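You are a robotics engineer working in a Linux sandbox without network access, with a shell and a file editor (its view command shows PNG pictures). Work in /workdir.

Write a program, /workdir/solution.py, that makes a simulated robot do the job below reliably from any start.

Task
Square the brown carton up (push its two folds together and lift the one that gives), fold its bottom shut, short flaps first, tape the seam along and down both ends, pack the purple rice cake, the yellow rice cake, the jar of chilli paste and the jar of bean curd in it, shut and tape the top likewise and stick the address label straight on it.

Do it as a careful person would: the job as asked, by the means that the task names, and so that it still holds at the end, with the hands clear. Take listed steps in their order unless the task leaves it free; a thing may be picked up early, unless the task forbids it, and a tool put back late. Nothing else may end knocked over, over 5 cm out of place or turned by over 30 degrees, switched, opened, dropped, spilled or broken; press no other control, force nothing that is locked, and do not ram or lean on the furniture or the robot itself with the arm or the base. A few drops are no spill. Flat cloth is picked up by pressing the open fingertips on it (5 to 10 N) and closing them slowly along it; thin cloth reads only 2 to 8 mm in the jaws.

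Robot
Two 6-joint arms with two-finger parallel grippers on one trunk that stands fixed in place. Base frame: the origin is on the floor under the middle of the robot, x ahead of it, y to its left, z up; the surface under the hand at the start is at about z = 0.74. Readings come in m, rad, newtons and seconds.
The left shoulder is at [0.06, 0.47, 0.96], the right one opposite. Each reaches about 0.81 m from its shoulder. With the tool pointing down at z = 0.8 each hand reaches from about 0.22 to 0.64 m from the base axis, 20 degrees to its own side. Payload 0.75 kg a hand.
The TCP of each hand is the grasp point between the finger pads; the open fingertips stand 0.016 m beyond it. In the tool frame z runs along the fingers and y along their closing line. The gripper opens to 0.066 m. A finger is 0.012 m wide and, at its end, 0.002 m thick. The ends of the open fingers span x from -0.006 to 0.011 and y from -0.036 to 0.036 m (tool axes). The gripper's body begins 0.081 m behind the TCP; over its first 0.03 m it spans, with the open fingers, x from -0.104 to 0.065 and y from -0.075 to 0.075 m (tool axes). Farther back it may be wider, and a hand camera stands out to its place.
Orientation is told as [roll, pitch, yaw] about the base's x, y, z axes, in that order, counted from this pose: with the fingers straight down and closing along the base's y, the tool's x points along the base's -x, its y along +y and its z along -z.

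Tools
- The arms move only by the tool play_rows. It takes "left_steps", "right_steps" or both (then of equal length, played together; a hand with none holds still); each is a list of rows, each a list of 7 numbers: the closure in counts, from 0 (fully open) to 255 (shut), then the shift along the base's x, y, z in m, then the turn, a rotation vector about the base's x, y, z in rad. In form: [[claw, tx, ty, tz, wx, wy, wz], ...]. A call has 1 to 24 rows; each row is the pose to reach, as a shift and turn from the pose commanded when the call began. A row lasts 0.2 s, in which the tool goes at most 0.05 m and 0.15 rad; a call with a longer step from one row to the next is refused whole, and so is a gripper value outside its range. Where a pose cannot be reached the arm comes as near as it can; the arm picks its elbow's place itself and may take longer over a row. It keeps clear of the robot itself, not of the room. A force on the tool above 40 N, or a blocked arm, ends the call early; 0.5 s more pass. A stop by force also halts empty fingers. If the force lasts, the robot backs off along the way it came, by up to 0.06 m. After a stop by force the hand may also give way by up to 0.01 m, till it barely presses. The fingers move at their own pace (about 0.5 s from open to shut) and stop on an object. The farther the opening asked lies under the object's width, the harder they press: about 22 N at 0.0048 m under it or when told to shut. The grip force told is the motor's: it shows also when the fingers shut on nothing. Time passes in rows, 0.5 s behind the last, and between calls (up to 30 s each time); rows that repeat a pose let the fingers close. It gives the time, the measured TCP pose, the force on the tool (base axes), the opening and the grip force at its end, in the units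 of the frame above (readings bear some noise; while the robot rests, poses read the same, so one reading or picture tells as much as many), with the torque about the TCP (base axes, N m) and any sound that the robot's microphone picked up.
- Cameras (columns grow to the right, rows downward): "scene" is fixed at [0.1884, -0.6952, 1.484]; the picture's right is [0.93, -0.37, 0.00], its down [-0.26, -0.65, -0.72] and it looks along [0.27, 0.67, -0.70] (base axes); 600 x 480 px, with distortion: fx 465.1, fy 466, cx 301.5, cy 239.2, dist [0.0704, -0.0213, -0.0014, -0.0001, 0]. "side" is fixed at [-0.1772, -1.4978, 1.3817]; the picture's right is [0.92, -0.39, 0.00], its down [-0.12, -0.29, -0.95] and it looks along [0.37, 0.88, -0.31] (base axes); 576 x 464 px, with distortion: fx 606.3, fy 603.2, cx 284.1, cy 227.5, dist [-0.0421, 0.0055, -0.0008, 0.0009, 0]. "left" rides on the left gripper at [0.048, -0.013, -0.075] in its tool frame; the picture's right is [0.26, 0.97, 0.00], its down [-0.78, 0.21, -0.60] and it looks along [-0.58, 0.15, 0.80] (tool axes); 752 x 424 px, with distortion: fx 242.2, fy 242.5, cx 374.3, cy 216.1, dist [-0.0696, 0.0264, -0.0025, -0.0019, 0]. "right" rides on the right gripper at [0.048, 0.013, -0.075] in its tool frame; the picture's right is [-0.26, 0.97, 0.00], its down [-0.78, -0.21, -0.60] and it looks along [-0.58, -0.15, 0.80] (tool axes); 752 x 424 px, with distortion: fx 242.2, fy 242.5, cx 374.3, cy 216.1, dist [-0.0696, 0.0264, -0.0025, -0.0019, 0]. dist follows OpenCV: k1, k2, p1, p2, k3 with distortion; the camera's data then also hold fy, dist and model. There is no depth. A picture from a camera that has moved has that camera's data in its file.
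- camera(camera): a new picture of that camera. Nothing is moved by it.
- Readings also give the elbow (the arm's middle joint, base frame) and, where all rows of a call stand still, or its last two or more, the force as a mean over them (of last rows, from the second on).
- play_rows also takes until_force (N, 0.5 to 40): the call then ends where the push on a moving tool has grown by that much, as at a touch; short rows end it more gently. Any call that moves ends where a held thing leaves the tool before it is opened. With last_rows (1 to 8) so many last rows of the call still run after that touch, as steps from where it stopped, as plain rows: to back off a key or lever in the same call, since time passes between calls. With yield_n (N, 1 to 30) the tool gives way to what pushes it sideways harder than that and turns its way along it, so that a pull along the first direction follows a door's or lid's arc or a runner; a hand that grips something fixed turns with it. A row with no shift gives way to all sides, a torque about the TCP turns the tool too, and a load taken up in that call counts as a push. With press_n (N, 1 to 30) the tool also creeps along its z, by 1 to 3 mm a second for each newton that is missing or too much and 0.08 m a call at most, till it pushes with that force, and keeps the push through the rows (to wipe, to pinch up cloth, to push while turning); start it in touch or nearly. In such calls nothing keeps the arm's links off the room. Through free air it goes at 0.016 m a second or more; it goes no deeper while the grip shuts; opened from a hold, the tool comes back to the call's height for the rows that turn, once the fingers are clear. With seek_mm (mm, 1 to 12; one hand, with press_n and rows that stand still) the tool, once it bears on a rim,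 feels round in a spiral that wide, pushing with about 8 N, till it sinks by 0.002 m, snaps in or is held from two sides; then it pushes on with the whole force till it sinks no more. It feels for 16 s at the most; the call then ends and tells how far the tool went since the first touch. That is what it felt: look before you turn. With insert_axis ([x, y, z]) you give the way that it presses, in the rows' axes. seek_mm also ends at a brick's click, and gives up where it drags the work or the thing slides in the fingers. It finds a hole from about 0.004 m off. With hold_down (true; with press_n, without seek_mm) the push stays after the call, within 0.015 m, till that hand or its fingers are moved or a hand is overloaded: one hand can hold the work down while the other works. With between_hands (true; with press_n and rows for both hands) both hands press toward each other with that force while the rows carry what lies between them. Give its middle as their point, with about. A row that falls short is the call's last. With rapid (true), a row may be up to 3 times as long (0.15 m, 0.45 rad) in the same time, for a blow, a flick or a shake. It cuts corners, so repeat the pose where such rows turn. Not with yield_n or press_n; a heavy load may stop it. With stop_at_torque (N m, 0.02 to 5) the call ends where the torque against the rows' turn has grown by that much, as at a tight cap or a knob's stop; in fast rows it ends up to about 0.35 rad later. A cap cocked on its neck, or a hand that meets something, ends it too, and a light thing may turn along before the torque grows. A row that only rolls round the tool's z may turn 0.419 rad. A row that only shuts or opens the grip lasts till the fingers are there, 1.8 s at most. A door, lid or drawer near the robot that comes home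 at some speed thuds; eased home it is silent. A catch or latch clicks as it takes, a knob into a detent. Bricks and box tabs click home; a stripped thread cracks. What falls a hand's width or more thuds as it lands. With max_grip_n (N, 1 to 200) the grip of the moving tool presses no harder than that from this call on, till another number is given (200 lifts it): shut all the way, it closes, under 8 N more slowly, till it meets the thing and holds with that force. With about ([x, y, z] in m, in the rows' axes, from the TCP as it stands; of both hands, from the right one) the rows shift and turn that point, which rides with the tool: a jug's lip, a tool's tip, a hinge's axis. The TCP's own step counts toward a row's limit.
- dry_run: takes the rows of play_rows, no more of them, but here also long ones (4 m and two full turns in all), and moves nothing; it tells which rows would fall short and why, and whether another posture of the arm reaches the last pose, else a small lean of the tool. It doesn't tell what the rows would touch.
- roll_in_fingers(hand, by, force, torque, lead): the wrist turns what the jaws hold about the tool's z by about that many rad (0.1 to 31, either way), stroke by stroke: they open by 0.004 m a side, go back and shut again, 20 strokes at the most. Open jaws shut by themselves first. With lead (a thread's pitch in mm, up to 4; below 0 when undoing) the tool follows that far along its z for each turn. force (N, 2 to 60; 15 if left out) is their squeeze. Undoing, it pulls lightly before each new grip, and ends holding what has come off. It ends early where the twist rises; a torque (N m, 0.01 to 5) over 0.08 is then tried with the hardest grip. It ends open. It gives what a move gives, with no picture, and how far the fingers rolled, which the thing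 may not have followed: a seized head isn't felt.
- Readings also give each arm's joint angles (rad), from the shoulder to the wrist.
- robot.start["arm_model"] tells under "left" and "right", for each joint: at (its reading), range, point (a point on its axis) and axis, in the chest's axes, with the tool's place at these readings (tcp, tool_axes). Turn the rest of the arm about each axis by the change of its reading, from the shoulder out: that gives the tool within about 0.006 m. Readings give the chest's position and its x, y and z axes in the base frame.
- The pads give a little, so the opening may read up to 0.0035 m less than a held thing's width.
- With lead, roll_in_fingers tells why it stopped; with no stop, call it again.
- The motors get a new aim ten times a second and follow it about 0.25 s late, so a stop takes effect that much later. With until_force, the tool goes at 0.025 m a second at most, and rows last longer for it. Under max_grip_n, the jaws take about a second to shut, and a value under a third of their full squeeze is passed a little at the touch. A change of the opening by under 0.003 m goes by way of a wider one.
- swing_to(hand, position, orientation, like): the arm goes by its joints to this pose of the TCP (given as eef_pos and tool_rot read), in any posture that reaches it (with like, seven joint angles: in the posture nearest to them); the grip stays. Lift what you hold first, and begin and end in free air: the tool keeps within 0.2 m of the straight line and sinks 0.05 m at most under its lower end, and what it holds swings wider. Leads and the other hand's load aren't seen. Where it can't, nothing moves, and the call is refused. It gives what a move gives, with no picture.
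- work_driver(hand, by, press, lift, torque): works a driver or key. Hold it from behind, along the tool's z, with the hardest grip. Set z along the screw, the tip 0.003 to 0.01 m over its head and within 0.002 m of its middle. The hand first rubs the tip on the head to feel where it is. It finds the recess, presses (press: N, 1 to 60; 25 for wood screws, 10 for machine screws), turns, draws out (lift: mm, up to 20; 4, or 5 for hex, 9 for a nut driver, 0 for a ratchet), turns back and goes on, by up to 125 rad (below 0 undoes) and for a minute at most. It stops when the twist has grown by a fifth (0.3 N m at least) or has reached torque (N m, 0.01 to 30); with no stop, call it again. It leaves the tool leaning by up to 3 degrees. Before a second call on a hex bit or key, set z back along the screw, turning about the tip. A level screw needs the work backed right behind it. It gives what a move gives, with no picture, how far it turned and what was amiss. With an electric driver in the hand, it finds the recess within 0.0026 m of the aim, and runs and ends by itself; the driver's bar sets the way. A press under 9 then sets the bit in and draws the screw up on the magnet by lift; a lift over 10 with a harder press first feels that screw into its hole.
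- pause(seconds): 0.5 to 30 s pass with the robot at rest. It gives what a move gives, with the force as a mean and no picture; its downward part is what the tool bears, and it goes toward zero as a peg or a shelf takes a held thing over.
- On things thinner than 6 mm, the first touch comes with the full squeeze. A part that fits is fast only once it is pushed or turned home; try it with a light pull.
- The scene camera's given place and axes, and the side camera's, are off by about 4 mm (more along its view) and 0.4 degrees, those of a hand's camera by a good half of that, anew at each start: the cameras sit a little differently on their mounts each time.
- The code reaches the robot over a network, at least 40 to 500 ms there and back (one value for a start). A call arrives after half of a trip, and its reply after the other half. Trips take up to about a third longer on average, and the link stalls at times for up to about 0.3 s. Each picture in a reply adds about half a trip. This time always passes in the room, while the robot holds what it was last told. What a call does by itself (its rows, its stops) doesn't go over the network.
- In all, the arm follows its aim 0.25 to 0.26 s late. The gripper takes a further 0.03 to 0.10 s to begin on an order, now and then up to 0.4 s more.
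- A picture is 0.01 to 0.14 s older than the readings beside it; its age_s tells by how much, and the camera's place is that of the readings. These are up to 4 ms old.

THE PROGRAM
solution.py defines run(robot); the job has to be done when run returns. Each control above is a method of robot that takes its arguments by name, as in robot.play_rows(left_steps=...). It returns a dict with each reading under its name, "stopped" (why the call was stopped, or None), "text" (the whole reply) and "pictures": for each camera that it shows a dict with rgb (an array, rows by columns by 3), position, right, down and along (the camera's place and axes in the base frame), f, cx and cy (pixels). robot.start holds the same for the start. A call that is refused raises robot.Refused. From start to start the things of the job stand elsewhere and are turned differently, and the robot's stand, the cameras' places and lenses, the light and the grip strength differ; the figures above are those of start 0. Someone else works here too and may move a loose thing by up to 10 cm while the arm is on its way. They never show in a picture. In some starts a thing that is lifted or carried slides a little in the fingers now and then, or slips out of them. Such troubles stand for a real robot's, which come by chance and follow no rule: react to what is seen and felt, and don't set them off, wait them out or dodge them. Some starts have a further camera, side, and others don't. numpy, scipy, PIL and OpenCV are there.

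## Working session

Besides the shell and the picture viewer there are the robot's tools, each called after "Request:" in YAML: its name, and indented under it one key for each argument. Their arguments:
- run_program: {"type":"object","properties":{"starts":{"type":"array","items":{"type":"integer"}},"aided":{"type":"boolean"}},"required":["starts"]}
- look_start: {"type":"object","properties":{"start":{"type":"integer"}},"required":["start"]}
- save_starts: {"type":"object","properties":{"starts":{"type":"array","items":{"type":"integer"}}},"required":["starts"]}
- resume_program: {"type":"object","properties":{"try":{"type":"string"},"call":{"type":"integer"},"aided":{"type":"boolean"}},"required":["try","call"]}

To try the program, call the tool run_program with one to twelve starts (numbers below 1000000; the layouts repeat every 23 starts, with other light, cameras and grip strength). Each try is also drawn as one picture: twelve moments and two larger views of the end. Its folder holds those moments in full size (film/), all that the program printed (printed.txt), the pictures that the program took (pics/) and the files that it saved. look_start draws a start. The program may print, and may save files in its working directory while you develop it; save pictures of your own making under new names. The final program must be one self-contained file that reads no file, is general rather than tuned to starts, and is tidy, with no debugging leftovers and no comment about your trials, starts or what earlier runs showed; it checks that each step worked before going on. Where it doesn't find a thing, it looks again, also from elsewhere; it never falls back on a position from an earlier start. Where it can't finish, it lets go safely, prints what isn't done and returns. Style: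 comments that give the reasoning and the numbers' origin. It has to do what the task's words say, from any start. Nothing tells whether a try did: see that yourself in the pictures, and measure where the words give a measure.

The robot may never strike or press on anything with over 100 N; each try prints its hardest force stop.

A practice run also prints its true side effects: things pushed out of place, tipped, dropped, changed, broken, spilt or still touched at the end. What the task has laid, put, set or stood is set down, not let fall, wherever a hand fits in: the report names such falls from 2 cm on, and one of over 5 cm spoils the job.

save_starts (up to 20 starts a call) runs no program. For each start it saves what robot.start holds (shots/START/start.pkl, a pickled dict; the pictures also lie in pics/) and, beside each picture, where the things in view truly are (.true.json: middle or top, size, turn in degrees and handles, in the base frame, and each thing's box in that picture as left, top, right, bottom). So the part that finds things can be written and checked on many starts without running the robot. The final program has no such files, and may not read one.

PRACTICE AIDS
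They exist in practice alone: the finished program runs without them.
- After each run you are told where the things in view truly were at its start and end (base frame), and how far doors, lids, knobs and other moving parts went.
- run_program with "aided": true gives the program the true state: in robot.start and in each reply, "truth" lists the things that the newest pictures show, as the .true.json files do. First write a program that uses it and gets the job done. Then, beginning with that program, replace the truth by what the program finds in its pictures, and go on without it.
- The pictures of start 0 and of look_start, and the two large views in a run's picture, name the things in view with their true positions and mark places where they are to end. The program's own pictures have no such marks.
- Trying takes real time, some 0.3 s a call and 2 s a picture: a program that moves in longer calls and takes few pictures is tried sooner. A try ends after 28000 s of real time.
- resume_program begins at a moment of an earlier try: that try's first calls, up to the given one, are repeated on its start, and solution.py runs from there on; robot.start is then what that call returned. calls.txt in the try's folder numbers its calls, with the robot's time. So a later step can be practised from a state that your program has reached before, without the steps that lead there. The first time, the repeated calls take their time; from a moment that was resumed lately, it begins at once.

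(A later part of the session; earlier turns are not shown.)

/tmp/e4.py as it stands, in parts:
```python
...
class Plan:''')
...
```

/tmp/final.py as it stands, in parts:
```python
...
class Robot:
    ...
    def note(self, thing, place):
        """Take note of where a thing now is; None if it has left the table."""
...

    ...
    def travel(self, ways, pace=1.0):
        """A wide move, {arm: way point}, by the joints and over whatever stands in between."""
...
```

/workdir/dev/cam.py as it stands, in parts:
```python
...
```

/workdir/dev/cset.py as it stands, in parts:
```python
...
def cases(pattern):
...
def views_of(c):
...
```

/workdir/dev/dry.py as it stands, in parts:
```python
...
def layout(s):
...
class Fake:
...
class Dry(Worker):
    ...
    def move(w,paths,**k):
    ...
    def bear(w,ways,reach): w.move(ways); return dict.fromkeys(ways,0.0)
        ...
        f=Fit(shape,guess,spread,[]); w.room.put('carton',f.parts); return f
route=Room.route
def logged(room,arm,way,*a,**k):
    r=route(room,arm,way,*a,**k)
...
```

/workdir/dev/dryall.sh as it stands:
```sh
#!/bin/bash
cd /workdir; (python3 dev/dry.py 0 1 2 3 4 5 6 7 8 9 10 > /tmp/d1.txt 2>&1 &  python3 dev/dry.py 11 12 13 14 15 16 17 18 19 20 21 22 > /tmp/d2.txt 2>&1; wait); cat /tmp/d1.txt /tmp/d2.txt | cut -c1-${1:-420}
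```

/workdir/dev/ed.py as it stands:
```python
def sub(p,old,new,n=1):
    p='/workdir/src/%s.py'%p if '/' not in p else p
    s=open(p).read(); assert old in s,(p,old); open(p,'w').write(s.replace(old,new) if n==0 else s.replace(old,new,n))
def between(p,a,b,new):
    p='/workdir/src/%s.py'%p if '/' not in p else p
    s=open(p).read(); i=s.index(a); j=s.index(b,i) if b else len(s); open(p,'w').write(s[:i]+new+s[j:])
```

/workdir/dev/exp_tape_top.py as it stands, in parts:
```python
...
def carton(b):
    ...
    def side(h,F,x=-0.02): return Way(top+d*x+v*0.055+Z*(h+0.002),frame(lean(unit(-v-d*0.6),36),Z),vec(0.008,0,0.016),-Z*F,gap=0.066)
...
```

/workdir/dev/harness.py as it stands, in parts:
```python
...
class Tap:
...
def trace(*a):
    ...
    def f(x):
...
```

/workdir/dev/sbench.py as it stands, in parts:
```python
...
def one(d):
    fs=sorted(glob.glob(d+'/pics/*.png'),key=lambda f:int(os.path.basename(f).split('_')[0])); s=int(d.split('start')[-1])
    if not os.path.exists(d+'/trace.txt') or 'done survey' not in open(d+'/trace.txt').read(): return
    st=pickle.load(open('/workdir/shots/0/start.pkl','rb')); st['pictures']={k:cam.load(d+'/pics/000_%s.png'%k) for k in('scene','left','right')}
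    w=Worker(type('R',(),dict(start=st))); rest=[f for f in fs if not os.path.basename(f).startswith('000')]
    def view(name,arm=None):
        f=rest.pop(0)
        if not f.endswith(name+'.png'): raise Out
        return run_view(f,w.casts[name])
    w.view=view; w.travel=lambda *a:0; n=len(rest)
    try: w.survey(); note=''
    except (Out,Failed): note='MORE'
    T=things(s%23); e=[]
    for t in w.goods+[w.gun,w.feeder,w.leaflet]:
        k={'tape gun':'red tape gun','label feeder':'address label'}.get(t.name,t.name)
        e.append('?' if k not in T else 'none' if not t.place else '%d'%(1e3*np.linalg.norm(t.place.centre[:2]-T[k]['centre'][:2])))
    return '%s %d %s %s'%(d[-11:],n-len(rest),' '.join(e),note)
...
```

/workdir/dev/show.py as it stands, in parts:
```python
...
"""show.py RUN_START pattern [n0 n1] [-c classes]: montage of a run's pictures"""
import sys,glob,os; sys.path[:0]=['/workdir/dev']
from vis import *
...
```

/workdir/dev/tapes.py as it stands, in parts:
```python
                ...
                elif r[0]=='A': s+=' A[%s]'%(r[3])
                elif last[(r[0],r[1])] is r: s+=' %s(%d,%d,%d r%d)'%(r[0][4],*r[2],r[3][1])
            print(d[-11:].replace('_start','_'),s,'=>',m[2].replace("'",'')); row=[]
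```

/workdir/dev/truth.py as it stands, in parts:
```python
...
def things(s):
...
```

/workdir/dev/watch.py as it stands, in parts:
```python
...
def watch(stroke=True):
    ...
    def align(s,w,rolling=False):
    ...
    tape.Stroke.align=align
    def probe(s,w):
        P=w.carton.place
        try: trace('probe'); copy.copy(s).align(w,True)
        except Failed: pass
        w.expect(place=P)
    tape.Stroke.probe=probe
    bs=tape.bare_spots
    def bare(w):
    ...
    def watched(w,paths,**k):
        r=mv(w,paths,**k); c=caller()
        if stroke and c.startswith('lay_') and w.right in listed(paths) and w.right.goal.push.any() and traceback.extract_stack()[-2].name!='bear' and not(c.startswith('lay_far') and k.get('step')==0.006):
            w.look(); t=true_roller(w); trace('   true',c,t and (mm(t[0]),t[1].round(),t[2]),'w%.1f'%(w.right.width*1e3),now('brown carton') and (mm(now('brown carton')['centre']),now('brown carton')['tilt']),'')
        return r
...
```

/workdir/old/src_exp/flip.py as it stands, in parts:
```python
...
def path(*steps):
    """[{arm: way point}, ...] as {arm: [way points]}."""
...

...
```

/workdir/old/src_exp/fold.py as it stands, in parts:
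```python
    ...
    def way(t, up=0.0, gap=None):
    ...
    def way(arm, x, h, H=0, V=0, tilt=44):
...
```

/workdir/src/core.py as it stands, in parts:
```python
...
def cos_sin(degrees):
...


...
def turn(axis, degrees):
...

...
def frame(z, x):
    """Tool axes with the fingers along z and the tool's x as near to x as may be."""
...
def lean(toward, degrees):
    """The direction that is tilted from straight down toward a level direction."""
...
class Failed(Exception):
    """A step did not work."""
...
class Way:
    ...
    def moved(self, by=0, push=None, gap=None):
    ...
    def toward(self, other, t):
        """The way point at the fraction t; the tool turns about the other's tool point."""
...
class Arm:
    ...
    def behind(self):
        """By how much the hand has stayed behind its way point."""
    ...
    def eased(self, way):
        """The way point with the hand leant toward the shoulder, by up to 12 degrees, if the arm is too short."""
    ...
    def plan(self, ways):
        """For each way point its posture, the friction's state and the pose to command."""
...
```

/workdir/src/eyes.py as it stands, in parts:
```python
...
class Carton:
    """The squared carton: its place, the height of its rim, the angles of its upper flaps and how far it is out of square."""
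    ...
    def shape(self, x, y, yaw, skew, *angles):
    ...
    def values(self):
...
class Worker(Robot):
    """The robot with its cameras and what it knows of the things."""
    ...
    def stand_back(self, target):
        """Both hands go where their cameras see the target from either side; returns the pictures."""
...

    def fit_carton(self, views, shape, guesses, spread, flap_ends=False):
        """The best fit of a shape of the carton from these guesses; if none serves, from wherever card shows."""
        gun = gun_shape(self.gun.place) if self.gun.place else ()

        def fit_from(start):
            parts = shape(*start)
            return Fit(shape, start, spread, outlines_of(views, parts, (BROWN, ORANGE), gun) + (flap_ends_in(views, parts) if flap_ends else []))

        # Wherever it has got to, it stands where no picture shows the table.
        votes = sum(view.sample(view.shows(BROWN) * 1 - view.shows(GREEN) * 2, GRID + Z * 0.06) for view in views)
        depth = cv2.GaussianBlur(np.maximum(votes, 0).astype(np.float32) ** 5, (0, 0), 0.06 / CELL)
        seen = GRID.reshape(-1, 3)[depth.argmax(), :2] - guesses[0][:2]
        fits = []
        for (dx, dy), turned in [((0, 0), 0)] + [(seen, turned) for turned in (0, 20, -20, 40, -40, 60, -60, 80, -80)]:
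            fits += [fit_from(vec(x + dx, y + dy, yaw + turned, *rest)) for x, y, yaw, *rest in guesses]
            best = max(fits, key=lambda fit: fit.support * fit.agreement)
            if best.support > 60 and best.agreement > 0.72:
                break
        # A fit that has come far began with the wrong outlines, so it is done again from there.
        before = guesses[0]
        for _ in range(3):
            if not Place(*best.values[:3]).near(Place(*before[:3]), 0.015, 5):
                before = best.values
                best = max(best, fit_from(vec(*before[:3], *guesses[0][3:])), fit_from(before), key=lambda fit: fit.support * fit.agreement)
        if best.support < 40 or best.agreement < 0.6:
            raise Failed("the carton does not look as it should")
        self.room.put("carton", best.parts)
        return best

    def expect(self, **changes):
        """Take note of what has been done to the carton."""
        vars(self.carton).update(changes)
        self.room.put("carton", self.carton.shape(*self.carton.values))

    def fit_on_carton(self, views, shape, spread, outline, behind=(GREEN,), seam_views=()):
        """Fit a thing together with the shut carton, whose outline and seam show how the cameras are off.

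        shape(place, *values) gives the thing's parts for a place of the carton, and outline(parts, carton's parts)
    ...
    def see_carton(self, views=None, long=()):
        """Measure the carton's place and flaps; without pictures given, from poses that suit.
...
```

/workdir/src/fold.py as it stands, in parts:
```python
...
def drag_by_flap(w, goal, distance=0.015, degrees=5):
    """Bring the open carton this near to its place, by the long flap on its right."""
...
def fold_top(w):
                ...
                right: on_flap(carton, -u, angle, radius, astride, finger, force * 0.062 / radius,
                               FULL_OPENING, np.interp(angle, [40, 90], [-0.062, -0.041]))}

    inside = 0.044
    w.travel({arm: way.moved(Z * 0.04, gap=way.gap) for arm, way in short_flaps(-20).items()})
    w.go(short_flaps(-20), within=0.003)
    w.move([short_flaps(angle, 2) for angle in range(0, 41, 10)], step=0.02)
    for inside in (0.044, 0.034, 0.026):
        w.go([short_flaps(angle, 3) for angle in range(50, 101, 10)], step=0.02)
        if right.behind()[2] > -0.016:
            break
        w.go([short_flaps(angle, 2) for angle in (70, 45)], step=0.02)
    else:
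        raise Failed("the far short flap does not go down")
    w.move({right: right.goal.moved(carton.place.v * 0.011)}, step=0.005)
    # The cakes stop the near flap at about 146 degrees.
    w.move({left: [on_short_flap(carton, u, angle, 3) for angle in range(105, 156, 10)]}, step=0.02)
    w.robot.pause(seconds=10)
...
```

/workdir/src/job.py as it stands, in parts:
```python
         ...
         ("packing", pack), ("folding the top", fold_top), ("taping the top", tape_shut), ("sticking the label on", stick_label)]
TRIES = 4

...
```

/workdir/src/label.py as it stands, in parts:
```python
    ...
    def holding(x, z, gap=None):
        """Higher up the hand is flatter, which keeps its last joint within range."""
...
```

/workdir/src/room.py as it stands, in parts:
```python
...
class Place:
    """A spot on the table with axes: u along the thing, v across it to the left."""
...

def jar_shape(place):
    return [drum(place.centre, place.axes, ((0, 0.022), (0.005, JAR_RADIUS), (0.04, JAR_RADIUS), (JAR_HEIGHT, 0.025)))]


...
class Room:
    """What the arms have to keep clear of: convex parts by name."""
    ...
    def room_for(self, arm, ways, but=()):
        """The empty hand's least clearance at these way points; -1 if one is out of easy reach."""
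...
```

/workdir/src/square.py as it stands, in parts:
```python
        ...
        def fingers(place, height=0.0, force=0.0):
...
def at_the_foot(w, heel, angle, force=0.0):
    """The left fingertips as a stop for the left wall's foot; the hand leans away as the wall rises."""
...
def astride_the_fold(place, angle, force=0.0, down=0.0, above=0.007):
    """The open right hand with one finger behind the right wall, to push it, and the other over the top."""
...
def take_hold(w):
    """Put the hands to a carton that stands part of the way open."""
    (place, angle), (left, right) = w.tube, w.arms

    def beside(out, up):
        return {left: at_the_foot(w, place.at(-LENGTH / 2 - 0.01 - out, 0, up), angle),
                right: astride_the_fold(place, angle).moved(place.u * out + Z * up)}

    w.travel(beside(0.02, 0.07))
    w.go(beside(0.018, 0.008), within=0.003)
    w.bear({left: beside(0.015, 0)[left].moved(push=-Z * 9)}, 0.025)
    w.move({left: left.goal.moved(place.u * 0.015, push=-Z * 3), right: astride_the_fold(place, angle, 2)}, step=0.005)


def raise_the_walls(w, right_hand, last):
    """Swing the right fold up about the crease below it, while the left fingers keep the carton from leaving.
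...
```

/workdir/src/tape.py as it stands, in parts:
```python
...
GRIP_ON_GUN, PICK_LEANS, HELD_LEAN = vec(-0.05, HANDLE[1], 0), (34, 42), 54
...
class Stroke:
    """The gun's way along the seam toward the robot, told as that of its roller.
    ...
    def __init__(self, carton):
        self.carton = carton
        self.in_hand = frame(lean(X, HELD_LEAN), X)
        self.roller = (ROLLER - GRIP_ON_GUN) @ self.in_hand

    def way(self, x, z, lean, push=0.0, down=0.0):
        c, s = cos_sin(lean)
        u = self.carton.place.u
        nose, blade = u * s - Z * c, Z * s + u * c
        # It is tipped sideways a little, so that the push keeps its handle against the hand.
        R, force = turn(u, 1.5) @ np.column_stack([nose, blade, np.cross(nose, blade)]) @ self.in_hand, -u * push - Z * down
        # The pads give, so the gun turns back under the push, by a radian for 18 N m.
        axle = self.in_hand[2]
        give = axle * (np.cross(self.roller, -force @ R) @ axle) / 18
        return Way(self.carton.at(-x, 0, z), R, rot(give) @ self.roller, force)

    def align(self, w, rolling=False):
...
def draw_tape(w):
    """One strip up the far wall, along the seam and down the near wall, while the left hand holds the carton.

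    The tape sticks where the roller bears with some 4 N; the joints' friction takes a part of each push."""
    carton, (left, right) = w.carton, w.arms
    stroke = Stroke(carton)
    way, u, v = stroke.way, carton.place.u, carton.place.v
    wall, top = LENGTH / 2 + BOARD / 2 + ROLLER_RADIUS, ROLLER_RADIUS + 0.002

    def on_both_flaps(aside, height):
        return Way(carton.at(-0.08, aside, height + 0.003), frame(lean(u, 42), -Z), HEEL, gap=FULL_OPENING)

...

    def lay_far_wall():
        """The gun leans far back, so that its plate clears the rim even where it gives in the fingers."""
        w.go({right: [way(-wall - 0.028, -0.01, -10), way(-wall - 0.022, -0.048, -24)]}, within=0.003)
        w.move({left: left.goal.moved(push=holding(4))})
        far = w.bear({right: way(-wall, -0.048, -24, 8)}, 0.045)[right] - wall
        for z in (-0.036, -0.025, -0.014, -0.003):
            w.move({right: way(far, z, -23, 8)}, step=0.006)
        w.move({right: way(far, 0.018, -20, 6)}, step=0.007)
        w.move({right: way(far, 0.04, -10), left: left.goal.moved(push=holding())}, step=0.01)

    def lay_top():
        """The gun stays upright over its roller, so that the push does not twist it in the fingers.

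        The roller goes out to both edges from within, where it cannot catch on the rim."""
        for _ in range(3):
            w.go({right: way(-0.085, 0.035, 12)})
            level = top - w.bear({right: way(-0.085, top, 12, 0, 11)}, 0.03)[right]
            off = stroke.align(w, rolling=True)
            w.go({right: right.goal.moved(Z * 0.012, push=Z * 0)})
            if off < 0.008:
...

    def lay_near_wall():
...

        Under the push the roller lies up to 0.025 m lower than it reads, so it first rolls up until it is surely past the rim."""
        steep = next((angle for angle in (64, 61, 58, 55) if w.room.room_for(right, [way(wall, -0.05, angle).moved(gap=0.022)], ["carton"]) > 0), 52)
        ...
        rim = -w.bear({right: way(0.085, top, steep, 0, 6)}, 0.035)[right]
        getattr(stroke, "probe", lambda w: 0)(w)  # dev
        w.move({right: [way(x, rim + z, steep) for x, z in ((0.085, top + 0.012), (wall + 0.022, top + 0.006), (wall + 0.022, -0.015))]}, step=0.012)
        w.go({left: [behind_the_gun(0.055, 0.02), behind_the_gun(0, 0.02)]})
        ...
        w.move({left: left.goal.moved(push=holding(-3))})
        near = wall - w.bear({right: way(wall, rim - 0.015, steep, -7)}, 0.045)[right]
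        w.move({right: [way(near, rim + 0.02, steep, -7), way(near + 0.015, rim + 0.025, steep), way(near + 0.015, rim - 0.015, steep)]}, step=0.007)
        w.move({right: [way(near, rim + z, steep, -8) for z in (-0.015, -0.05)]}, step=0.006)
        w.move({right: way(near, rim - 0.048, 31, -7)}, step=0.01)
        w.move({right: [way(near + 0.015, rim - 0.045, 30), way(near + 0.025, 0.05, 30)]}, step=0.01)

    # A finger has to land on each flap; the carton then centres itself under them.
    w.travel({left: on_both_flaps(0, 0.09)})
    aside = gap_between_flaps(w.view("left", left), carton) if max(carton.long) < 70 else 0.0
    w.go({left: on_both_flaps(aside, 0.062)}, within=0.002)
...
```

```bash
cd /workdir && cat > /tmp/e.py <<'EOF'
import sys; sys.path.insert(0,'/workdir/dev')
from ed import *
# --- tape
sub('tape','''        self.carton = carton
        self.in_hand = frame(lean(X, HELD_LEAN), X)
''','''        self.carton, self.aside = carton, 0.0
        self.in_hand = frame(lean(X, HELD_LEAN), X)
''')
sub('tape','''        return Way(self.carton.at(-x, 0, z), R, rot(give) @ self.roller, force)
''','''        # The wrist gives too, by some 0.005 m to the right.
        return Way(self.carton.at(-x, 0.005 + self.aside, z), R, rot(give) @ self.roller, force)
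''')
between('tape','    def lay_far_wall():','    def lay_top():','''    def roll_on_wall(x, heights, lean, push):
        """Bear on an end wall at the first height and roll through the others. Returns where the wall is."""
        x += np.sign(push) * w.bear({right: way(x, heights[0], lean, push)}, 0.045)[right]
        w.move({right: [way(x, z, lean, push) for z in heights[1:]]}, step=0.005)
        return x

    def lay_far_wall():
        """The gun leans far back, so that its plate clears the rim even where it gives in the fingers."""
        for stroke.aside, push, back, heights in ((-0.006, 8, -24, (-0.048, -0.003)), (0.006, 10, -28, (-0.024, -0.05, -0.003))):
            w.go({right: [way(-wall - 0.028, 0.035, -5), way(-wall - 0.028, -0.01, -10), way(-wall - 0.022, heights[0], back)]}, within=0.003)
            w.move({left: left.goal.moved(push=holding(push / 2))})
            far = roll_on_wall(-wall, heights, back, push)
            w.move({right: way(far, 0.018, -20, 6)}, step=0.007)
            w.move({right: way(far, 0.04, -10), left: left.goal.moved(push=holding())}, step=0.01)
        stroke.aside = 0.0

''')
sub('tape','''        getattr(stroke, "probe", lambda w: 0)(w)  # dev
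''','')
between('tape','        near = wall - w.bear({right: way(wall, rim - 0.015, steep, -7)}','        w.move({right: way(near, rim - 0.048, 31, -7)}','''        near = wall
        for stroke.aside in (0.008, -0.008):
            w.move({right: way(near + 0.018, rim - 0.015, steep)}, step=0.012)
            near = roll_on_wall(near, rim + vec(-0.015, -0.048, 0.02), steep, -7)
            w.move({right: way(near + 0.018, rim + 0.025, steep)}, step=0.007)
        stroke.aside = 0.0
        w.move({right: way(near + 0.018, rim - 0.015, steep)}, step=0.012)
        w.move({right: [way(near, rim + z, steep, -8) for z in (-0.015, -0.05)]}, step=0.006)
''')
sub('tape','''Under the push the roller lies up to 0.025 m lower than it reads, so it first rolls up until it is surely past the rim."""''',
'''Under the push the roller lies up to 0.025 m lower than it reads, so it rolls up until it is surely past the rim."""''')
sub('tape','''    The tape sticks where the roller bears with some 4 N; the joints' friction takes a part of each push."""''',
'''    The tape sticks where the roller bears with some 4 N within 0.015 m of the seam; the joints' friction takes a part of
    each push. On the walls no camera sees the roller, so it goes over them more than once, a little to either side."""''')
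# --- take_hold
between('square','    def beside(out, up):','    w.bear({left: beside(0.015','''    def beside(out, up):
        return {left: at_the_foot(w, place.at(-LENGTH / 2 - 0.01 - out, 0, up), angle),
                right: astride_the_fold(place, angle).moved(place.u * wide + Z * up)}

    # The outer finger comes down as far beyond the fold as the gun allows.
    for wide in (0.04, 0.033, 0.026, 0.02):
        if w.room.room_for(right, [right.eased(beside(0, 0)[right])], ["carton"]) > 0.003:
            break
    w.travel(beside(0.02, 0.07))
    w.go(beside(0.018, 0.008), within=0.003)
''')
# --- fold_top
sub('fold','''for angle in range(50, 101, 10)], step=0.02)
        if right.behind()[2] > -0.016:''','''for angle in (50, 60, 70, 80, 90, 98, 106)], step=0.02)
        if right.behind()[2] > -0.018:''')
sub('job','TRIES = 4','TRIES = 6')
sub('/workdir/dev/watch.py','''    def probe(s,w):
        P=w.carton.place
        try: trace('probe'); copy.copy(s).align(w,True)
        except Failed: pass
        w.expect(place=P)
    tape.Stroke.probe=probe
''','')
sub('/workdir/dev/watch.py',"c.startswith('lay_') and","c.startswith(('lay_','roll_on')) and")
sub('/workdir/dev/watch.py'," and not(c.startswith('lay_far') and k.get('step')==0.006)"," and not c.startswith('lay_far')")
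sub('/workdir/dev/tapes.py',"(lay_\\w+)","(lay_\\w+|roll_on_wall)")
sub('/workdir/dev/tapes.py',"elif last[(r[0],r[1])] is r:","else:")
EOF
python3 /tmp/e.py && sed -n '/^def turn_over/,$p' src/fold.py | head -5; cat dev/show.py | head -40
```

```text
def turn_over(w):
    """Clamp the carton between the open left fingers, which roll it over, and the right fingertips as a pivot."""
    carton, (left, right) = w.carton, w.arms
    start, end = carton.place, w.plan.packing
    # The clamp sits at the carton's centre of weight, this far from its bottom.
#!/usr/bin/env python3
"""show.py RUN_START pattern [n0 n1] [-c classes]: montage of a run's pictures"""
import sys,glob,os; sys.path[:0]=['/workdir/dev']
from vis import *
import argparse
ap=argparse.ArgumentParser(); ap.add_argument('run'); ap.add_argument('n',nargs='*'); ap.add_argument('-c',type=int,default=3); ap.add_argument('-s',type=float,default=0.65); ap.add_argument('-k',action='store_true'); a=ap.parse_args()
d=glob.glob('/workdir/runs/%s'%a.run.replace('_','_start'))[0]; fs=sorted(glob.glob(d+'/pics/*.png'),key=lambda f:int(os.path.basename(f).split('_')[0]))
if not a.n: print(' '.join(os.path.basename(f)[:-4].replace('_left','l').replace('_right','r').replace('_scene','s') for f in fs)); sys.exit()
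sel=[]
for n in a.n:
    if ':' in n: sel+=fs[slice(*[int(x) if x else None for x in n.replace('m','-').split(':')])]
    else: sel+=[f for f in fs if int(os.path.basename(f).split('_')[0])==int(n)]
ims=[]
for f in sel:
    name=f.split('_')[-1]; first=[g for g in fs if g.endswith(name)][0]; v=run_view(f,colour_cast(cam.load(first)['rgb']))
    for k in (False,True)[:1+a.k]:
        im=np.ascontiguousarray(draw(v,classes=k)); cv2.putText(im,os.path.basename(f)[:-4],(4,18),0,0.6,(255,0,255),2); ims.append(im)
sheet(ims,a.c,a.s)
```

```bash
cd /workdir && for d in runs/080_* runs/084_*; do awk '/turn_over:/{f=1} f&&/ carton \[/{print FILENAME, $0; exit}' $d/trace.txt; done | sed 's/runs\///; s/\/trace.txt//' | cut -c1-150; python3 dev/show.py 084_32 | tr ' ' '\n' | tail -32 | tr '\n' ' '; grep -n "turn_over" runs/084_start32/trace.txt | tail -3 | cut -c1-120; cat dev/cbench.py | head -40; grep -n "def run_view" -A12 dev/vis.py
```

```text
080_start15  596 carton [ 0.42  -0.032] [-33.  -2.  -0.  -0.  -2.   0.] 516/0.89 true u4 v-7 yaw0 tilt90 btf=1 bw=92 fbf=90 ftf=-1 ltf=0 lw=88 rbf=90 
080_start17  737 carton [ 0.409 -0.03 ] [-34.  -2.   1.   1.  -2.   2.] 521/0.92 true u2 v-7 yaw0 tilt90 btf=1 bw=92 fbf=90 ftf=-1 ltf=0 lw=88 rbf=90 
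080_start18  597 carton [ 0.398 -0.02 ] [-32.  -1.   0.  -1.  -3.   2.] 458/0.85 true u5 v-6 yaw1 tilt90 btf=1 bw=92 fbf=90 ftf=-1 ltf=0 lw=88 rbf=90 
080_start19  592 carton [ 0.393 -0.02 ] [-32.  -1.  -0.  -0.  -0.   1.] 522/0.87 true u1 v-7 yaw-1 tilt90 btf=1 bw=92 fbf=90 ftf=1 ltf=0 lw=88 rbf=90 
080_start22  734 carton [ 0.405 -0.027] [-29.  -2.   0.  -2.   1.   2.] 585/0.89 true u4 v-5 yaw1 tilt90 bbf=90 btf=1 bw=92 fbf=90 ftf=2 ltf=0 lw=88 r
084_start26  934 carton [ 0.438 -0.05 ] [-33.  -2.  -1.  -0.  -2.   1.] 598/0.92 true u2 v-4 yaw-1 tilt90 btf=1 bw=92 fbf=90 ftf=-1 ltf=-0 lw=88 rbf=9
084_start27  752 carton [ 0.386 -0.022] [-34.  -1.   1.  -3.   1.   1.] 524/0.79 true u2 v0 yaw-1 tilt90 btf=1 bw=92 fbf=90 ftf=3 ltf=0 lw=88 rbf=91 r
084_start30  902 carton [ 0.405 -0.032] [-34.  -2.  -0.  -2.  -4.   3.] 571/0.87 true u0 v-4 yaw0 tilt90 btf=1 bw=92 fbf=90 ftf=-1 ltf=0 lw=88 rbf=90 
084_start31  595 carton [ 0.406 -0.031] [-29.  -2.   1.  -2.  -3.   1.] 554/0.89 true u5 v-4 yaw1 tilt90 btf=1 bw=92 fbf=90 ftf=-1 ltf=0 lw=88 rbf=90 
084_start32  735 carton [ 0.405 -0.022] [-30.  -2.   3. -14.   3.  -7.] 336/0.64 true u-40 v-8 yaw-90 tilt92 bbf=90 btf=1 bw=92 fbf=90 ftf=-1 lbf=90 r
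084_start33  758 carton [ 0.402 -0.021] [-31.  -1.  -0.  -7.  -1.   2.] 499/0.86 true u4 v-8 yaw1 tilt90 btf=1 bw=92 fbf=90 ftf=-0 ltf=0 lw=88 rbf=90 
084_start34  571 carton [ 0.421 -0.034] [-25.  -2.  -0.   1.  -2.   2.] 509/0.86 true u-1 v-8 yaw1 tilt90 btf=1 bw=92 fbf=90 ftf=-1 ltf=-0 lw=88 rbf=9
348s 349s 350l 355s 358s 367s 368s 369l 377s 380s 382s 394s 395l 396r 398s 399l 400r 401s 402l 403r 416s 417l 418r 422s 423l 424r 431s 432l 433r 440s 441l 442r 327: 724 #373 turn_over:209 l p451.7,53.5,865.0 e3,1,10 F6,11,8 w66 | r p361.1,-96.6,866.3 e7,2,11 F-4,-10,7 w0
328: 725 #374 turn_over:210 l p452.2,53.8,830.4 e4,1,7 F5,11,7 w66 | r p358.4,-93.5,835.2 e5,5,12 F-6,-10,7 w0
329: 727 #375 turn_over:211 l p470.0,87.2,859.4 e0,1,-6 F-1,0,-1 w66 | r p326.7,-129.8,863.4 e-6,3,-2 F2,1,-2 w0
import sys; sys.path[:0]=['/workdir/dev','/workdir/src']
from cset import *
from multiprocessing import Pool
def sheared(rim):
    def shape(x,y,yaw,*a):
        P=Place(x,y,yaw); parts=carton_shape(P,rim,a[:2],a[2:4])
        return [p+np.outer((p-P.centre)@P.v,P.u)*np.tan(np.radians(a[4])) for p in parts] if len(a)>4 else parts
    return shape
def truth_of(c):
    down=c['stage'] in('square','stand','bottom') or c['stage']=='survey'; A=c['A']; f=c['fit']
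    P=Place(*f[:3]); front=P.at(c['err'][0]/1e3,c['err'][1]/1e3-0.085); Q=Place(*front[:2],f[2]+c['err'][2])
    lw=A.get('lw',A.get('rw',180-A.get('bw',90))); sh=(90-lw)*(1 if down else -1); Q=Q.moved(0.085*np.sin(np.radians(sh)),0.085)
    keys=('lbf','rbf','fbf','bbf') if down else ('rtf','ltf','ftf','btf')
    return vec(*Q.values,*[A.get(k,f[3+i]) for i,k in enumerate(keys)],sh),UPSIDE_DOWN if down else UPRIGHT
def tips(v,rim):
    P=Place(*v[:3]); out=[]
    for inward,half,a in((P.u,LENGTH/2,v[3]),(-P.u,LENGTH/2,v[4]),(P.v,WIDTH/2,v[5]),(-P.v,WIDTH/2,v[6])):
        out.append(P.at(z=rim)-inward*half-lean(-inward,a)*FLAP)
    return np.array(out)
def bench(method,pattern='07[2-7]*',every=1):
    global M; M=method
    cs=[c for c in cases(pattern) if len(c['files'])==3 and len(c['fit'])==7 and abs(c['err'][1])<100][::every]
    with Pool(2) as p: R=p.map(one,list(enumerate(cs)))
    E=np.array([r[0] for r in R]); print(method.__name__,len(E),'tip err med %.1f p90 %.1f >10: %d >15: %d'%(np.median(E[:,0]),np.percentile(E[:,0],90),(E[:,0]>10).sum(),(E[:,0]>15).sum()),'| centre med %.1f p90 %.1f >10: %d'%(np.median(E[:,1]),np.percentile(E[:,1],90),(E[:,1]>10).sum()),'agree med %.2f p5 %.2f'%(np.median(E[:,2]),np.percentile(E[:,2],5)))
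    T=np.array([r[2] for r in R]); D=np.array([r[1][:7]-r[2][:7] for r in R])*([1e3,1e3]+[1]*5)
    for name,m in(('open',T[:,3:7].max(1)<40),('shorts',(T[:,3:5].min(1)>70)&(T[:,5:7].max(1)<30)),('half',(T[:,5:7].min(1)>30)&(T[:,5:7].max(1)<70)),('shut',T[:,5:7].min(1)>70)):
        if m.any(): print('  ',name,m.sum(),'tip med %.1f p90 %.1f max %.0f'%(np.median(E[m,0]),np.percentile(E[m,0],90),E[m,0].max()),'mean',D[m].mean(0).round(1),'sd',D[m].std(0).round(1),'agree %.2f min %.2f'%(np.median(E[m,2]),E[m,2].min()))
    return cs,R
def one(kc):
    k,c=kc; t,rim=truth_of(c); rng=np.random.default_rng(k); g=t+rng.normal(size=8)*(0.012,0.012,4,4,4,4,4,0); g[7]=0
    for i in range(3,7):
        if t[i]>85: g[i]=90
    f=M(views_of(c),g,rim); v=f.values
    return (np.linalg.norm(tips(v,rim)-tips(t,rim),axis=1).max()*1e3,np.linalg.norm(v[:2]-t[:2])*1e3,f.agreement),v,t
def worst(cs,R,n=8):
    for k in np.argsort([-r[0][0] for r in R])[:n]: print(cs[k]['run'],cs[k]['t'],cs[k]['stage'],np.round(R[k][0],2),((R[k][1]-R[k][2][:len(R[k][1])])*([1e3,1e3]+[1]*(len(R[k][1])-2))).round(),R[k][2][3:].round())
def old(V,g,rim):
    s=sheared(rim); return Fit(s,g[:7],(0.02,0.02,5,8,8,8,8),outlines_of(V,s(*g[:7]),(BROWN,ORANGE)))
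def shear(V,g,rim):
    s=sheared(rim); return Fit(s,g,(0.02,0.02,5,8,8,8,8,3),outlines_of(V,s(*g),(BROWN,ORANGE)))
11:def run_view(path,cast=None):
12-    p=cam.load(path); name=path.split('_')[-1].split('.')[0]; arm=None
13-    if name in('left','right'):
14-        st=pickle.load(open('/workdir/shots/0/start.pkl','rb')); arm=ARMS.setdefault(name,Arm(name,st)); c=st['pictures'][name]
15-        A0=np.array([c['right'],c['down'],c['along']]); a0=Arm(name,st); A=np.array([p['right'],p['down'],p['along']])
16-        arm.R=A.T@A0@a0.R; arm.p=p['position']+A.T@A0@(a0.p-c['position'])
17-    return View(p,colour_cast(p['rgb']) if cast is None else cast,arm)
18-ARMS={}
19-def draw(view,parts=None,outline=None,classes=False,error=None):
20-    im=PAL[view.colour] if classes else (255*(view.rgb/255)**0.75).astype(np.uint8)
21-    if parts is not None:
22-        m=(view if error is None else view.corrected(error)).silhouette(parts); im[m&~grow(m,-1)]=(0,255,255)
23-    if outline is not None:
```

```bash
cd /workdir && cat > /tmp/e.py <<'EOF'
import sys; sys.path.insert(0,'/workdir/dev')
from ed import *
between('fold','def turn_over(w):',None,'''def roll_over(w, start, on_end=False):
    """Clamp the carton between the open left fingers, which roll it over, and the right fingertips as a pivot.

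    That takes half a turn; or a quarter, if it stands on its end."""
    left, right = w.arms
    # The clamp sits at the carton's centre of weight, this far from its bottom.
    depth = 0.085
    start, height = (start.moved(u=depth - UPSIDE_DOWN / 2), LENGTH / 2) if on_end else (start, UPSIDE_DOWN - depth)

    def clamp(t, force=9.0, out=0.0, up=0.0):
        (c, s), roll = ((1, 0), 25 - 90 * t) if on_end else (cos_sin(180 * t), -20 - 180 * t)
        place = start.toward(w.plan.packing, t)
        # Half-way, with the left hand level, the carton is swung to where that wrist is not stretched.
        v = place.moved(yaw=(-10 - place.yaw) * s).v
        at = place.at(z=np.interp(t, [0, 1], [height, depth]) + up)
        half = WIDTH / 2 + 0.002 + out
        return {left: Way(at + v * (half + 0.007 * abs(cos_sin(42 * c)[1])), turn(v, roll) @ frame(lean(-v, 90 - 42 * c), Z),
                          (0.002, 0, 0.016), -v * force, FULL_OPENING),
                right: Way(at - v * half, frame(lean(turn(Z, 20) @ v, 60), Z), (0.008, 0, 0.016), v * force, 0.0)}

    w.travel(clamp(0, 0, 0.04, 0.1))
    w.go(clamp(0, 0, 0.015), within=0.002)
    w.move(clamp(0), step=0.005)
    w.expect(place=w.plan.packing, rim=UPRIGHT, short=(0, 0), long=(0, 0))
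    w.move([clamp(t, up=0.045 + 0.07 * abs(cos_sin(180 * t)[1]) ** 0.5) for t in (0, 0.05, *np.arange(1, 11) / 10)], step=0.015)
    w.move(clamp(1, up=-0.002), step=0.008)
    w.go([clamp(1, 0, 0.02), clamp(1, 0, 0.04, 0.04)])


def turn_over(w):
    carton = w.carton
    if carton.rim == UPSIDE_DOWN:
        roll_over(w, carton.place)
    views = w.stand_back(carton.at(z=0.03))
    if w.fit_carton(views, carton.shape, [carton.values], (0.02, 0.02, 5, 3, 8, 8, 8, 8), least=0).agreement < 0.72:
        fit = w.fit_carton(views, lambda *values: on_end_shape(Place(*values)), [carton.place.values], (0.02, 0.02, 5), least=0)
        if fit.agreement > 0.75:
            roll_over(w, Place(*fit.values), on_end=True)
            raise Failed("the carton stood on its end")
    w.see_carton(views)
    drag_by_flap(w, w.plan.packing)
''')
sub('room','''def jar_shape(place):''','''def on_end_shape(place):
    """The carton on one of its ends, with its open top toward +u."""
    return [place.box((UPSIDE_DOWN, WIDTH + BOARD, LENGTH + BOARD))]


def jar_shape(place):''')
sub('eyes','def fit_carton(self, views, shape, guesses, spread, flap_ends=False):','def fit_carton(self, views, shape, guesses, spread, flap_ends=False, least=0.6):')
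sub('eyes','if best.support < 40 or best.agreement < 0.6:','if best.support * least < 24 * (least > 0) or best.agreement < least:')
EOF
python3 /tmp/e.py; sed -n 370,404p runs/084_start32/calls.txt | cut -c1-70; grep -n "#37[5-9]\|#38" runs/084_start32/trace.txt | cut -c1-80 | head
```

```text
370 711.9 s play_rows
371 713.3 s play_rows
372 718.6 s play_rows
373 723.6 s play_rows
374 725.4 s play_rows
375 727.1 s play_rows
376 731.2 s play_rows
377 735.1 s play_rows
378 735.4 s camera
379 735.9 s camera
380 736.4 s camera
381 747.6 s play_rows
382 751.1 s play_rows
383 752.1 s play_rows
384 752.4 s camera
385 752.9 s camera
386 753.4 s camera
387 755.5 s play_rows
388 757.9 s play_rows
389 759.8 s play_rows
390 762.1 s play_rows
391 763.8 s play_rows
392 764.8 s play_rows
393 765.1 s camera
394 765.6 s camera
395 766.1 s camera
396 767.8 s play_rows
397 770.3 s play_rows
398 771.9 s play_rows
399 774.5 s play_rows
400 776.1 s play_rows
401 777.2 s play_rows
402 777.5 s camera
403 777.9 s camera
404 778.4 s camera
329: 727 #375 turn_over:211 l p470.0,87.2,859.4 e0,1,-6 F-1,0,-1 w66 | r p326.7,
330: 735 #377 stand_back:254 l p400.9,-25.5,833.9 e1,0,-1 F2,-2,1 w66 | r p402.1
333: 751 #382 spread_long_flaps:100 l p414.4,71.0,987.5 e6,7,14 F-4,9,11 w60 | r
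334: 752 #383 spread_long_flaps:101 l p415.3,71.6,987.9 e7,8,29 F-2,8,30 w61 | r
339: 756 #387 let_go:14 l p415.1,75.2,1005.9 e0,1,2 F-2,1,-2 w60
340: 758 #388 let_go:14 l p414.7,81.7,1114.6 e1,-2,2 F3,-5,4 w60
341: 760 #389 let_go:14 r p348.2,-59.8,1003.1 e2,2,1 F2,3,0 w30
```

```bash
cd /workdir && cat > /tmp/e.py <<'EOF'
import sys; sys.path.insert(0,'/workdir/dev')
from ed import *
sub('eyes','def fit_carton(self, views, shape, guesses, spread, flap_ends=False, least=0.6):','def best_fit(self, views, shape, guesses, spread, flap_ends=False):')
sub('eyes','''        if best.support * least < 24 * (least > 0) or best.agreement < least:
            raise Failed("the carton does not look as it should")
        self.room.put("carton", best.parts)
        return best
''','''        return best

    def fit_carton(self, *model):
        """The same for a shape that the carton is known to have."""
        fit = self.best_fit(*model)
        if fit.support < 40 or fit.agreement < 0.6:
            raise Failed("the carton does not look as it should")
        self.room.put("carton", fit.parts)
        return fit
''')
between('fold','def turn_over(w):',None,'''def turn_over(w):
    carton = w.carton
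    if carton.rim == UPSIDE_DOWN:
        roll_over(w, carton.place)
    for _ in range(3):
        w.room.put("carton", carton.shape(*carton.values) + on_end_shape(carton.place))
        views = w.stand_back(carton.at(z=0.02))
        upright = w.best_fit(views, carton.shape, [carton.values], (0.02, 0.02, 5, 3, 8, 8, 8, 8))
        on_end = upright.agreement < 0.75 and w.best_fit(views, lambda *values: on_end_shape(Place(*values)), [carton.place.values], (0.02, 0.02, 5))
        if not on_end or on_end.agreement < upright.agreement + 0.05:
            break
        w.room.put("carton", on_end.parts)
        roll_over(w, Place(*on_end.values), on_end=True)
    w.see_carton(views)
    drag_by_flap(w, w.plan.packing)
''')
sub('/workdir/dev/dry.py','route=Room.route\n','''    def best_fit(w,*a): f=w.fit_carton(*a); f.agreement=1; return f
route=Room.route
''')
EOF
python3 /tmp/e.py; python3 dev/show.py 084_32 | tr ' ' '\n' | tail -48 | tr '\n' ' '; cat dev/cset.py | head -40
```

```text
273s 274l 275r 286s 287l 288r 302s 303l 304r 307r 309r 312r 325l 332s 333l 344s 348s 349s 350l 355s 358s 367s 368s 369l 377s 380s 382s 394s 395l 396r 398s 399l 400r 401s 402l 403r 416s 417l 418r 422s 423l 424r 431s 432l 433r 440s 441l 442r """carton fits of earlier runs: pictures and truth"""
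import sys,glob,os,re; sys.path[:0]=['/workdir/dev','/workdir/src']
from vis import *
from eyes import *
def cases(pattern):
    out=[]
    for d in sorted(glob.glob('/workdir/runs/%s'%pattern)):
        if not os.path.exists(d+'/trace.txt'): continue
        pics={int(os.path.basename(f).split('_')[0]):f for f in glob.glob(d+'/pics/*.png') if not os.path.basename(f).startswith('000')}
        order=[pics[k] for k in sorted(pics)]; cams=[(int(l.split()[0])) for l in open(d+'/calls.txt') if l.split()[-1]=='camera']
        if len(cams)!=len(order): continue
        pics=dict(zip(cams,order))
        call=0; stage='survey'; prev=''
        for l in open(d+'/trace.txt'):
            m=re.match(r'\s*\d+ #(\d+) (\S+)',l)
            if m: call=int(m[1]); prev=m[2]
            m=re.match(r'\s*\d+ done (\w+)',l)
            if m: stage=m[1]
            m=re.match(r'\s*(\d+) carton \[(.*?)\] \[(.*?)\] (\d+)/(\S+) true u(\S+) v(\S+) yaw(\S+) tilt(\d+) (.*)',l)
            if m and int(m[9])>45:
                v=vec(*map(float,(m[2]+' '+m[3]).split())); A=dict((k,float(x)) for k,x in (s.split('=') for s in m[10].split()))
                fs=[pics[k] for k in range(call+1,call+4) if k in pics]
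                out.append(dict(run=os.path.basename(d),t=int(m[1]),stage=stage,fit=v,score=(int(m[4]),float(m[5])),err=(float(m[6]),float(m[7]),float(m[8])),A=A,files=fs,dir=d))
    return out
CAST={}
def views_of(c):
    out=[]
    for f in c['files']:
        name=f.split('_')[-1]; k=(c['dir'],name)
        if k not in CAST: CAST[k]=colour_cast(cam.load(sorted(glob.glob(c['dir']+'/pics/*_'+name))[0])['rgb'])
        out.append(run_view(f,CAST[k]))
    return out
if __name__=='__main__':
    for c in cases(sys.argv[1]): print(c['run'],c['t'],c['stage'],c['score'],c['err'],c['fit'].round(0)[2:],c['A'].get('lw'),[os.path.basename(f) for f in c['files']])
```

```bash
cd /workdir && cat > /tmp/t.py <<'EOF'
import sys; sys.path[:0]=['/workdir/dev','/workdir/src']
from cset import *
import types
class G: place=None
w=Worker.__new__(Worker); w.gun=G
for c in cases('084_*'):
    if c['stage']=='over' or c['stage']=='tape1' and c['A'].get('btf',50)<20 and c['A'].get('ltf',50)<20:
        if c['stage']=='over' and c['run']!='084_start32': continue
        V=views_of(c); k=Carton(Place(0.4,-0.025,-32),UPRIGHT)
        a=w.best_fit(V,k.shape,[k.values],(0.02,0.02,5,3,8,8,8,8)); b=w.best_fit(V,lambda *v:on_end_shape(Place(*v)),[k.place.values],(0.02,0.02,5))
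        print(c['run'],c['t'],c['err'],'%d/%.2f'%(a.support,a.agreement),'%d/%.2f'%(b.support,b.agreement),b.values.round(3),flush=True)
EOF
time python3 /tmp/t.py
```

```text
084_start26 934 (2.0, -4.0, -1.0) 450/0.94 316/0.67 [  0.428  -0.078 -32.157]
084_start26 952 (2.0, -3.0, 0.0) 361/0.91 234/0.61 [  0.394  -0.049 -30.349]
084_start27 752 (2.0, 0.0, -1.0) 321/0.79 194/0.49 [  0.383  -0.042 -33.283]
084_start30 902 (0.0, -4.0, 0.0) 387/0.86 242/0.55 [  0.378  -0.053 -32.673]
084_start31 595 (5.0, -4.0, 1.0) 343/0.79 186/0.43 [  0.394  -0.052 -32.048]
084_start33 758 (4.0, -8.0, 1.0) 320/0.83 221/0.58 [  0.382  -0.03  -29.303]
084_start34 571 (-1.0, -8.0, 1.0) 368/0.90 276/0.66 [  0.401  -0.051 -22.392]
084_start34 593 (-5.0, -12.0, -0.0) 316/0.84 237/0.65 [  0.393  -0.032 -28.709]
084_start34 614 (-4.0, -11.0, -0.0) 331/0.84 261/0.63 [  0.389  -0.026 -31.223]
real	0m22.354s
user	0m24.355s
sys	0m0.628s
```

```bash
cd /workdir && time JOLT=1 dev/dryall.sh 300
```

```text
0 t=945 flat [  0.432  -0.122 -95.   ] 11 pack -0.025 route drag_by_flap r 12 |
1 t=968 flat [   0.42   -0.1  -100.  ] 12 pack -0.025 | stand_on_its_top/r/slab -18
2 t=109 flat [  0.445  -0.205 -95.   ] 2 pack -0.075 FAILED square Failed('the left hand cannot reach [ 0.457 -0.058  0.759]') ['square:206', 'square:169', 'square:143'] | pick/l/feeder -12
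3 t=933 flat [  0.445  -0.1   -95.   ] 11 pack -0.025 route drag_by_flap r 12 |
4 t=954 flat [   0.42    -0.077 -100.   ] 12 pack -0.025 | stand_on_its_top/r/slab -18
5 t=931 flat [  0.445  -0.13  -90.   ] 16 pack -0.025 |
6 t=928 flat [  0.445  -0.13  -90.   ] 16 pack -0.025 |
7 t=967 flat [  0.445  -0.085 -85.   ] 12 pack -0.025 |
8 t=932 flat [  0.445  -0.107 -95.   ] 11 pack -0.025 |
9 t=938 flat [   0.432   -0.107 -100.   ] 16 pack -0.025 |
10 t=976 flat [   0.432   -0.137 -100.   ] 12 pack -0.025 |
11 t=938 flat [  0.42   -0.077 -85.   ] 3 pack -0.025 route put_in l 19 | stand_on_its_top/r/slab -18
12 t=956 flat [  0.42   -0.122 -85.   ] 7 pack -0.025 | stand_on_its_top/r/slab -18
13 t=954 flat [   0.42    -0.077 -100.   ] 6 pack -0.025 | stand_on_its_top/r/slab -18
14 t=941 flat [  0.445  -0.13  -90.   ] 16 pack -0.025 route drag_by_flap r 12 |
15 t=954 flat [  0.432  -0.107 -90.   ] 13 pack -0.025 |
16 t=920 flat [   0.42   -0.1  -100.  ] 10 pack -0.025 | stand_on_its_top/l/slab -18
17 t=948 flat [   0.42    -0.077 -100.   ] 7 pack -0.025 | stand_on_its_top/l/slab -18
18 t=923 flat [  0.432  -0.107 -95.   ] 11 pack -0.025 | stand_on_its_top/r/slab -18
19 t=933 flat [   0.432   -0.122 -100.   ] 11 pack -0.025 |
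20 t=913 flat [  0.432  -0.1   -90.   ] 11 pack -0.025 | stand_on_its_top/l/slab -6 stand_on_its_top/r/slab -6
21 t=921 flat [  0.432  -0.137 -95.   ] 13 pack -0.025 | stand_on_its_top/l/slab -18
22 t=928 flat [  0.445  -0.077 -85.   ] 12 pack -0.025 route drag_by_flap r 12 |
real	3m1.723s
user	5m38.958s
sys	0m0.966s
```

```bash
cd /workdir && cat > /tmp/t.py <<'EOF'
import sys; sys.path[:0]=['/workdir/dev','/workdir/src']
from cset import *
class G: place=None
w=Worker.__new__(Worker); w.gun=G
d='/workdir/runs/084_start32'
for n in (398,401,416,422):
    c=dict(dir=d,files=[glob.glob(d+'/pics/%d_*.png'%k)[0] for k in range(n,n+3)])
    V=views_of(c); k=Carton(Place(0.4,-0.025,-32),UPRIGHT)
    a=w.best_fit(V,k.shape,[k.values],(0.02,0.02,5,3,8,8,8,8)); b=w.best_fit(V,lambda *v:on_end_shape(Place(*v)),[k.place.values],(0.02,0.02,5))
    print(n,'%d/%.2f'%(a.support,a.agreement),'%d/%.2f'%(b.support,b.agreement),b.values.round(3),flush=True)
EOF
python3 /tmp/t.py; cat > /tmp/t2.py <<'EOF'
import sys; sys.path[:0]=['/workdir/dev','/workdir/src']
from dry import *
import dry
P=layout(2); print({k:(None if v is None else np.round(v,3)) for k,v in P.items() if k!='table'})
w=Dry(Fake(2)); w.worst={}; w.busy=[]; w.table=P['table']; dry.NOTES=[]
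for k,t in w.things.items():
    if P[k] is not None: w.note(t,Place(*P[k]))
w.plan=Plan(w); print([getattr(w.plan,k).values for k in 'flat squared standing taping packing'.split()])
for y in (-0.02,-0.04,-0.06,-0.08):
  for yaw in (-85,-90,-100):
    w.tube=Place(0.45,y,yaw),30
    print(y,yaw,[ (a,(lambda way:(round(np.linalg.norm(way.p-way.R[:,2]*HAND-w.left.shoulder),3),len(w.left.ik(*(lambda e:(e.p,e.R))(w.left.eased(way))))))(at_the_foot(w,vec(0.457,y,0.742),a))) for a in (30,40,50,60,80)])
EOF
python3 /tmp/t2.py
```

```text
398 302/0.83 221/0.59 [  0.387  -0.07  -28.056]
401 304/0.84 216/0.58 [  0.389  -0.071 -28.283]
416 259/0.62 343/0.86 [  0.408  -0.031 -31.155]
422 250/0.87 259/0.92 [  0.43   -0.013 -25.233]
{'flat carton': array([  0.398,  -0.157, -88.   ]), 'tape gun': array([ 0.474, -0.486, -4.   ]), 'purple rice cake': array([0.24 , 0.118, 9.   ]), 'yellow rice cake': array([ 0.298,  0.314, 17.   ]), 'jar of chilli paste': array([  0.257,   0.216, 151.   ]), 'jar of bean curd': array([ 0.562,  0.224, 63.   ]), 'leaflet': array([ 0.63 , -0.128,  4.   ]), 'label feeder': array([ 0.411,  0.146, 17.   ])}
[array([  0.445,  -0.205, -95.   ]), array([  0.437,  -0.175, -90.   ]), array([  0.39,  -0.1 , -90.  ]), array([  0.381,  -0.075, -31.25 ]), array([  0.39 ,  -0.075, -37.   ])]
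-0.02 -85 [(30, (np.float64(0.617), 1)), (40, (np.float64(0.605), 2)), (50, (np.float64(0.576), 2)), (60, (np.float64(0.55), 2)), (80, (np.float64(0.513), 2))]
-0.02 -90 [(30, (np.float64(0.618), 1)), (40, (np.float64(0.607), 2)), (50, (np.float64(0.58), 2)), (60, (np.float64(0.556), 2)), (80, (np.float64(0.523), 2))]
-0.02 -100 [(30, (np.float64(0.62), 1)), (40, (np.float64(0.611), 2)), (50, (np.float64(0.589), 2)), (60, (np.float64(0.57), 2)), (80, (np.float64(0.546), 2))]
-0.04 -85 [(30, (np.float64(0.632), 1)), (40, (np.float64(0.62), 2)), (50, (np.float64(0.591), 2)), (60, (np.float64(0.565), 2)), (80, (np.float64(0.527), 2))]
-0.04 -90 [(30, (np.float64(0.633), 1)), (40, (np.float64(0.622), 2)), (50, (np.float64(0.595), 2)), (60, (np.float64(0.571), 2)), (80, (np.float64(0.536), 2))]
-0.04 -100 [(30, (np.float64(0.635), 2)), (40, (np.float64(0.626), 2)), (50, (np.float64(0.603), 2)), (60, (np.float64(0.584), 2)), (80, (np.float64(0.558), 2))]
-0.06 -85 [(30, (np.float64(0.648), 0)), (40, (np.float64(0.636), 2)), (50, (np.float64(0.606), 2)), (60, (np.float64(0.579), 2)), (80, (np.float64(0.54), 2))]
-0.06 -90 [(30, (np.float64(0.649), 0)), (40, (np.float64(0.637), 2)), (50, (np.float64(0.61), 2)), (60, (np.float64(0.585), 2)), (80, (np.float64(0.55), 2))]
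-0.06 -100 [(30, (np.float64(0.651), 0)), (40, (np.float64(0.641), 0)), (50, (np.float64(0.618), 2)), (60, (np.float64(0.598), 2)), (80, (np.float64(0.571), 2))]
-0.08 -85 [(30, (np.float64(0.664), 0)), (40, (np.float64(0.652), 0)), (50, (np.float64(0.621), 2)), (60, (np.float64(0.594), 2)), (80, (np.float64(0.554), 2))]
-0.08 -90 [(30, (np.float64(0.665), 0)), (40, (np.float64(0.653), 0)), (50, (np.float64(0.625), 2)), (60, (np.float64(0.6), 2)), (80, (np.float64(0.563), 2))]
-0.08 -100 [(30, (np.float64(0.667), 0)), (40, (np.float64(0.657), 0)), (50, (np.float64(0.633), 2)), (60, (np.float64(0.613), 2)), (80, (np.float64(0.585), 0))]
```

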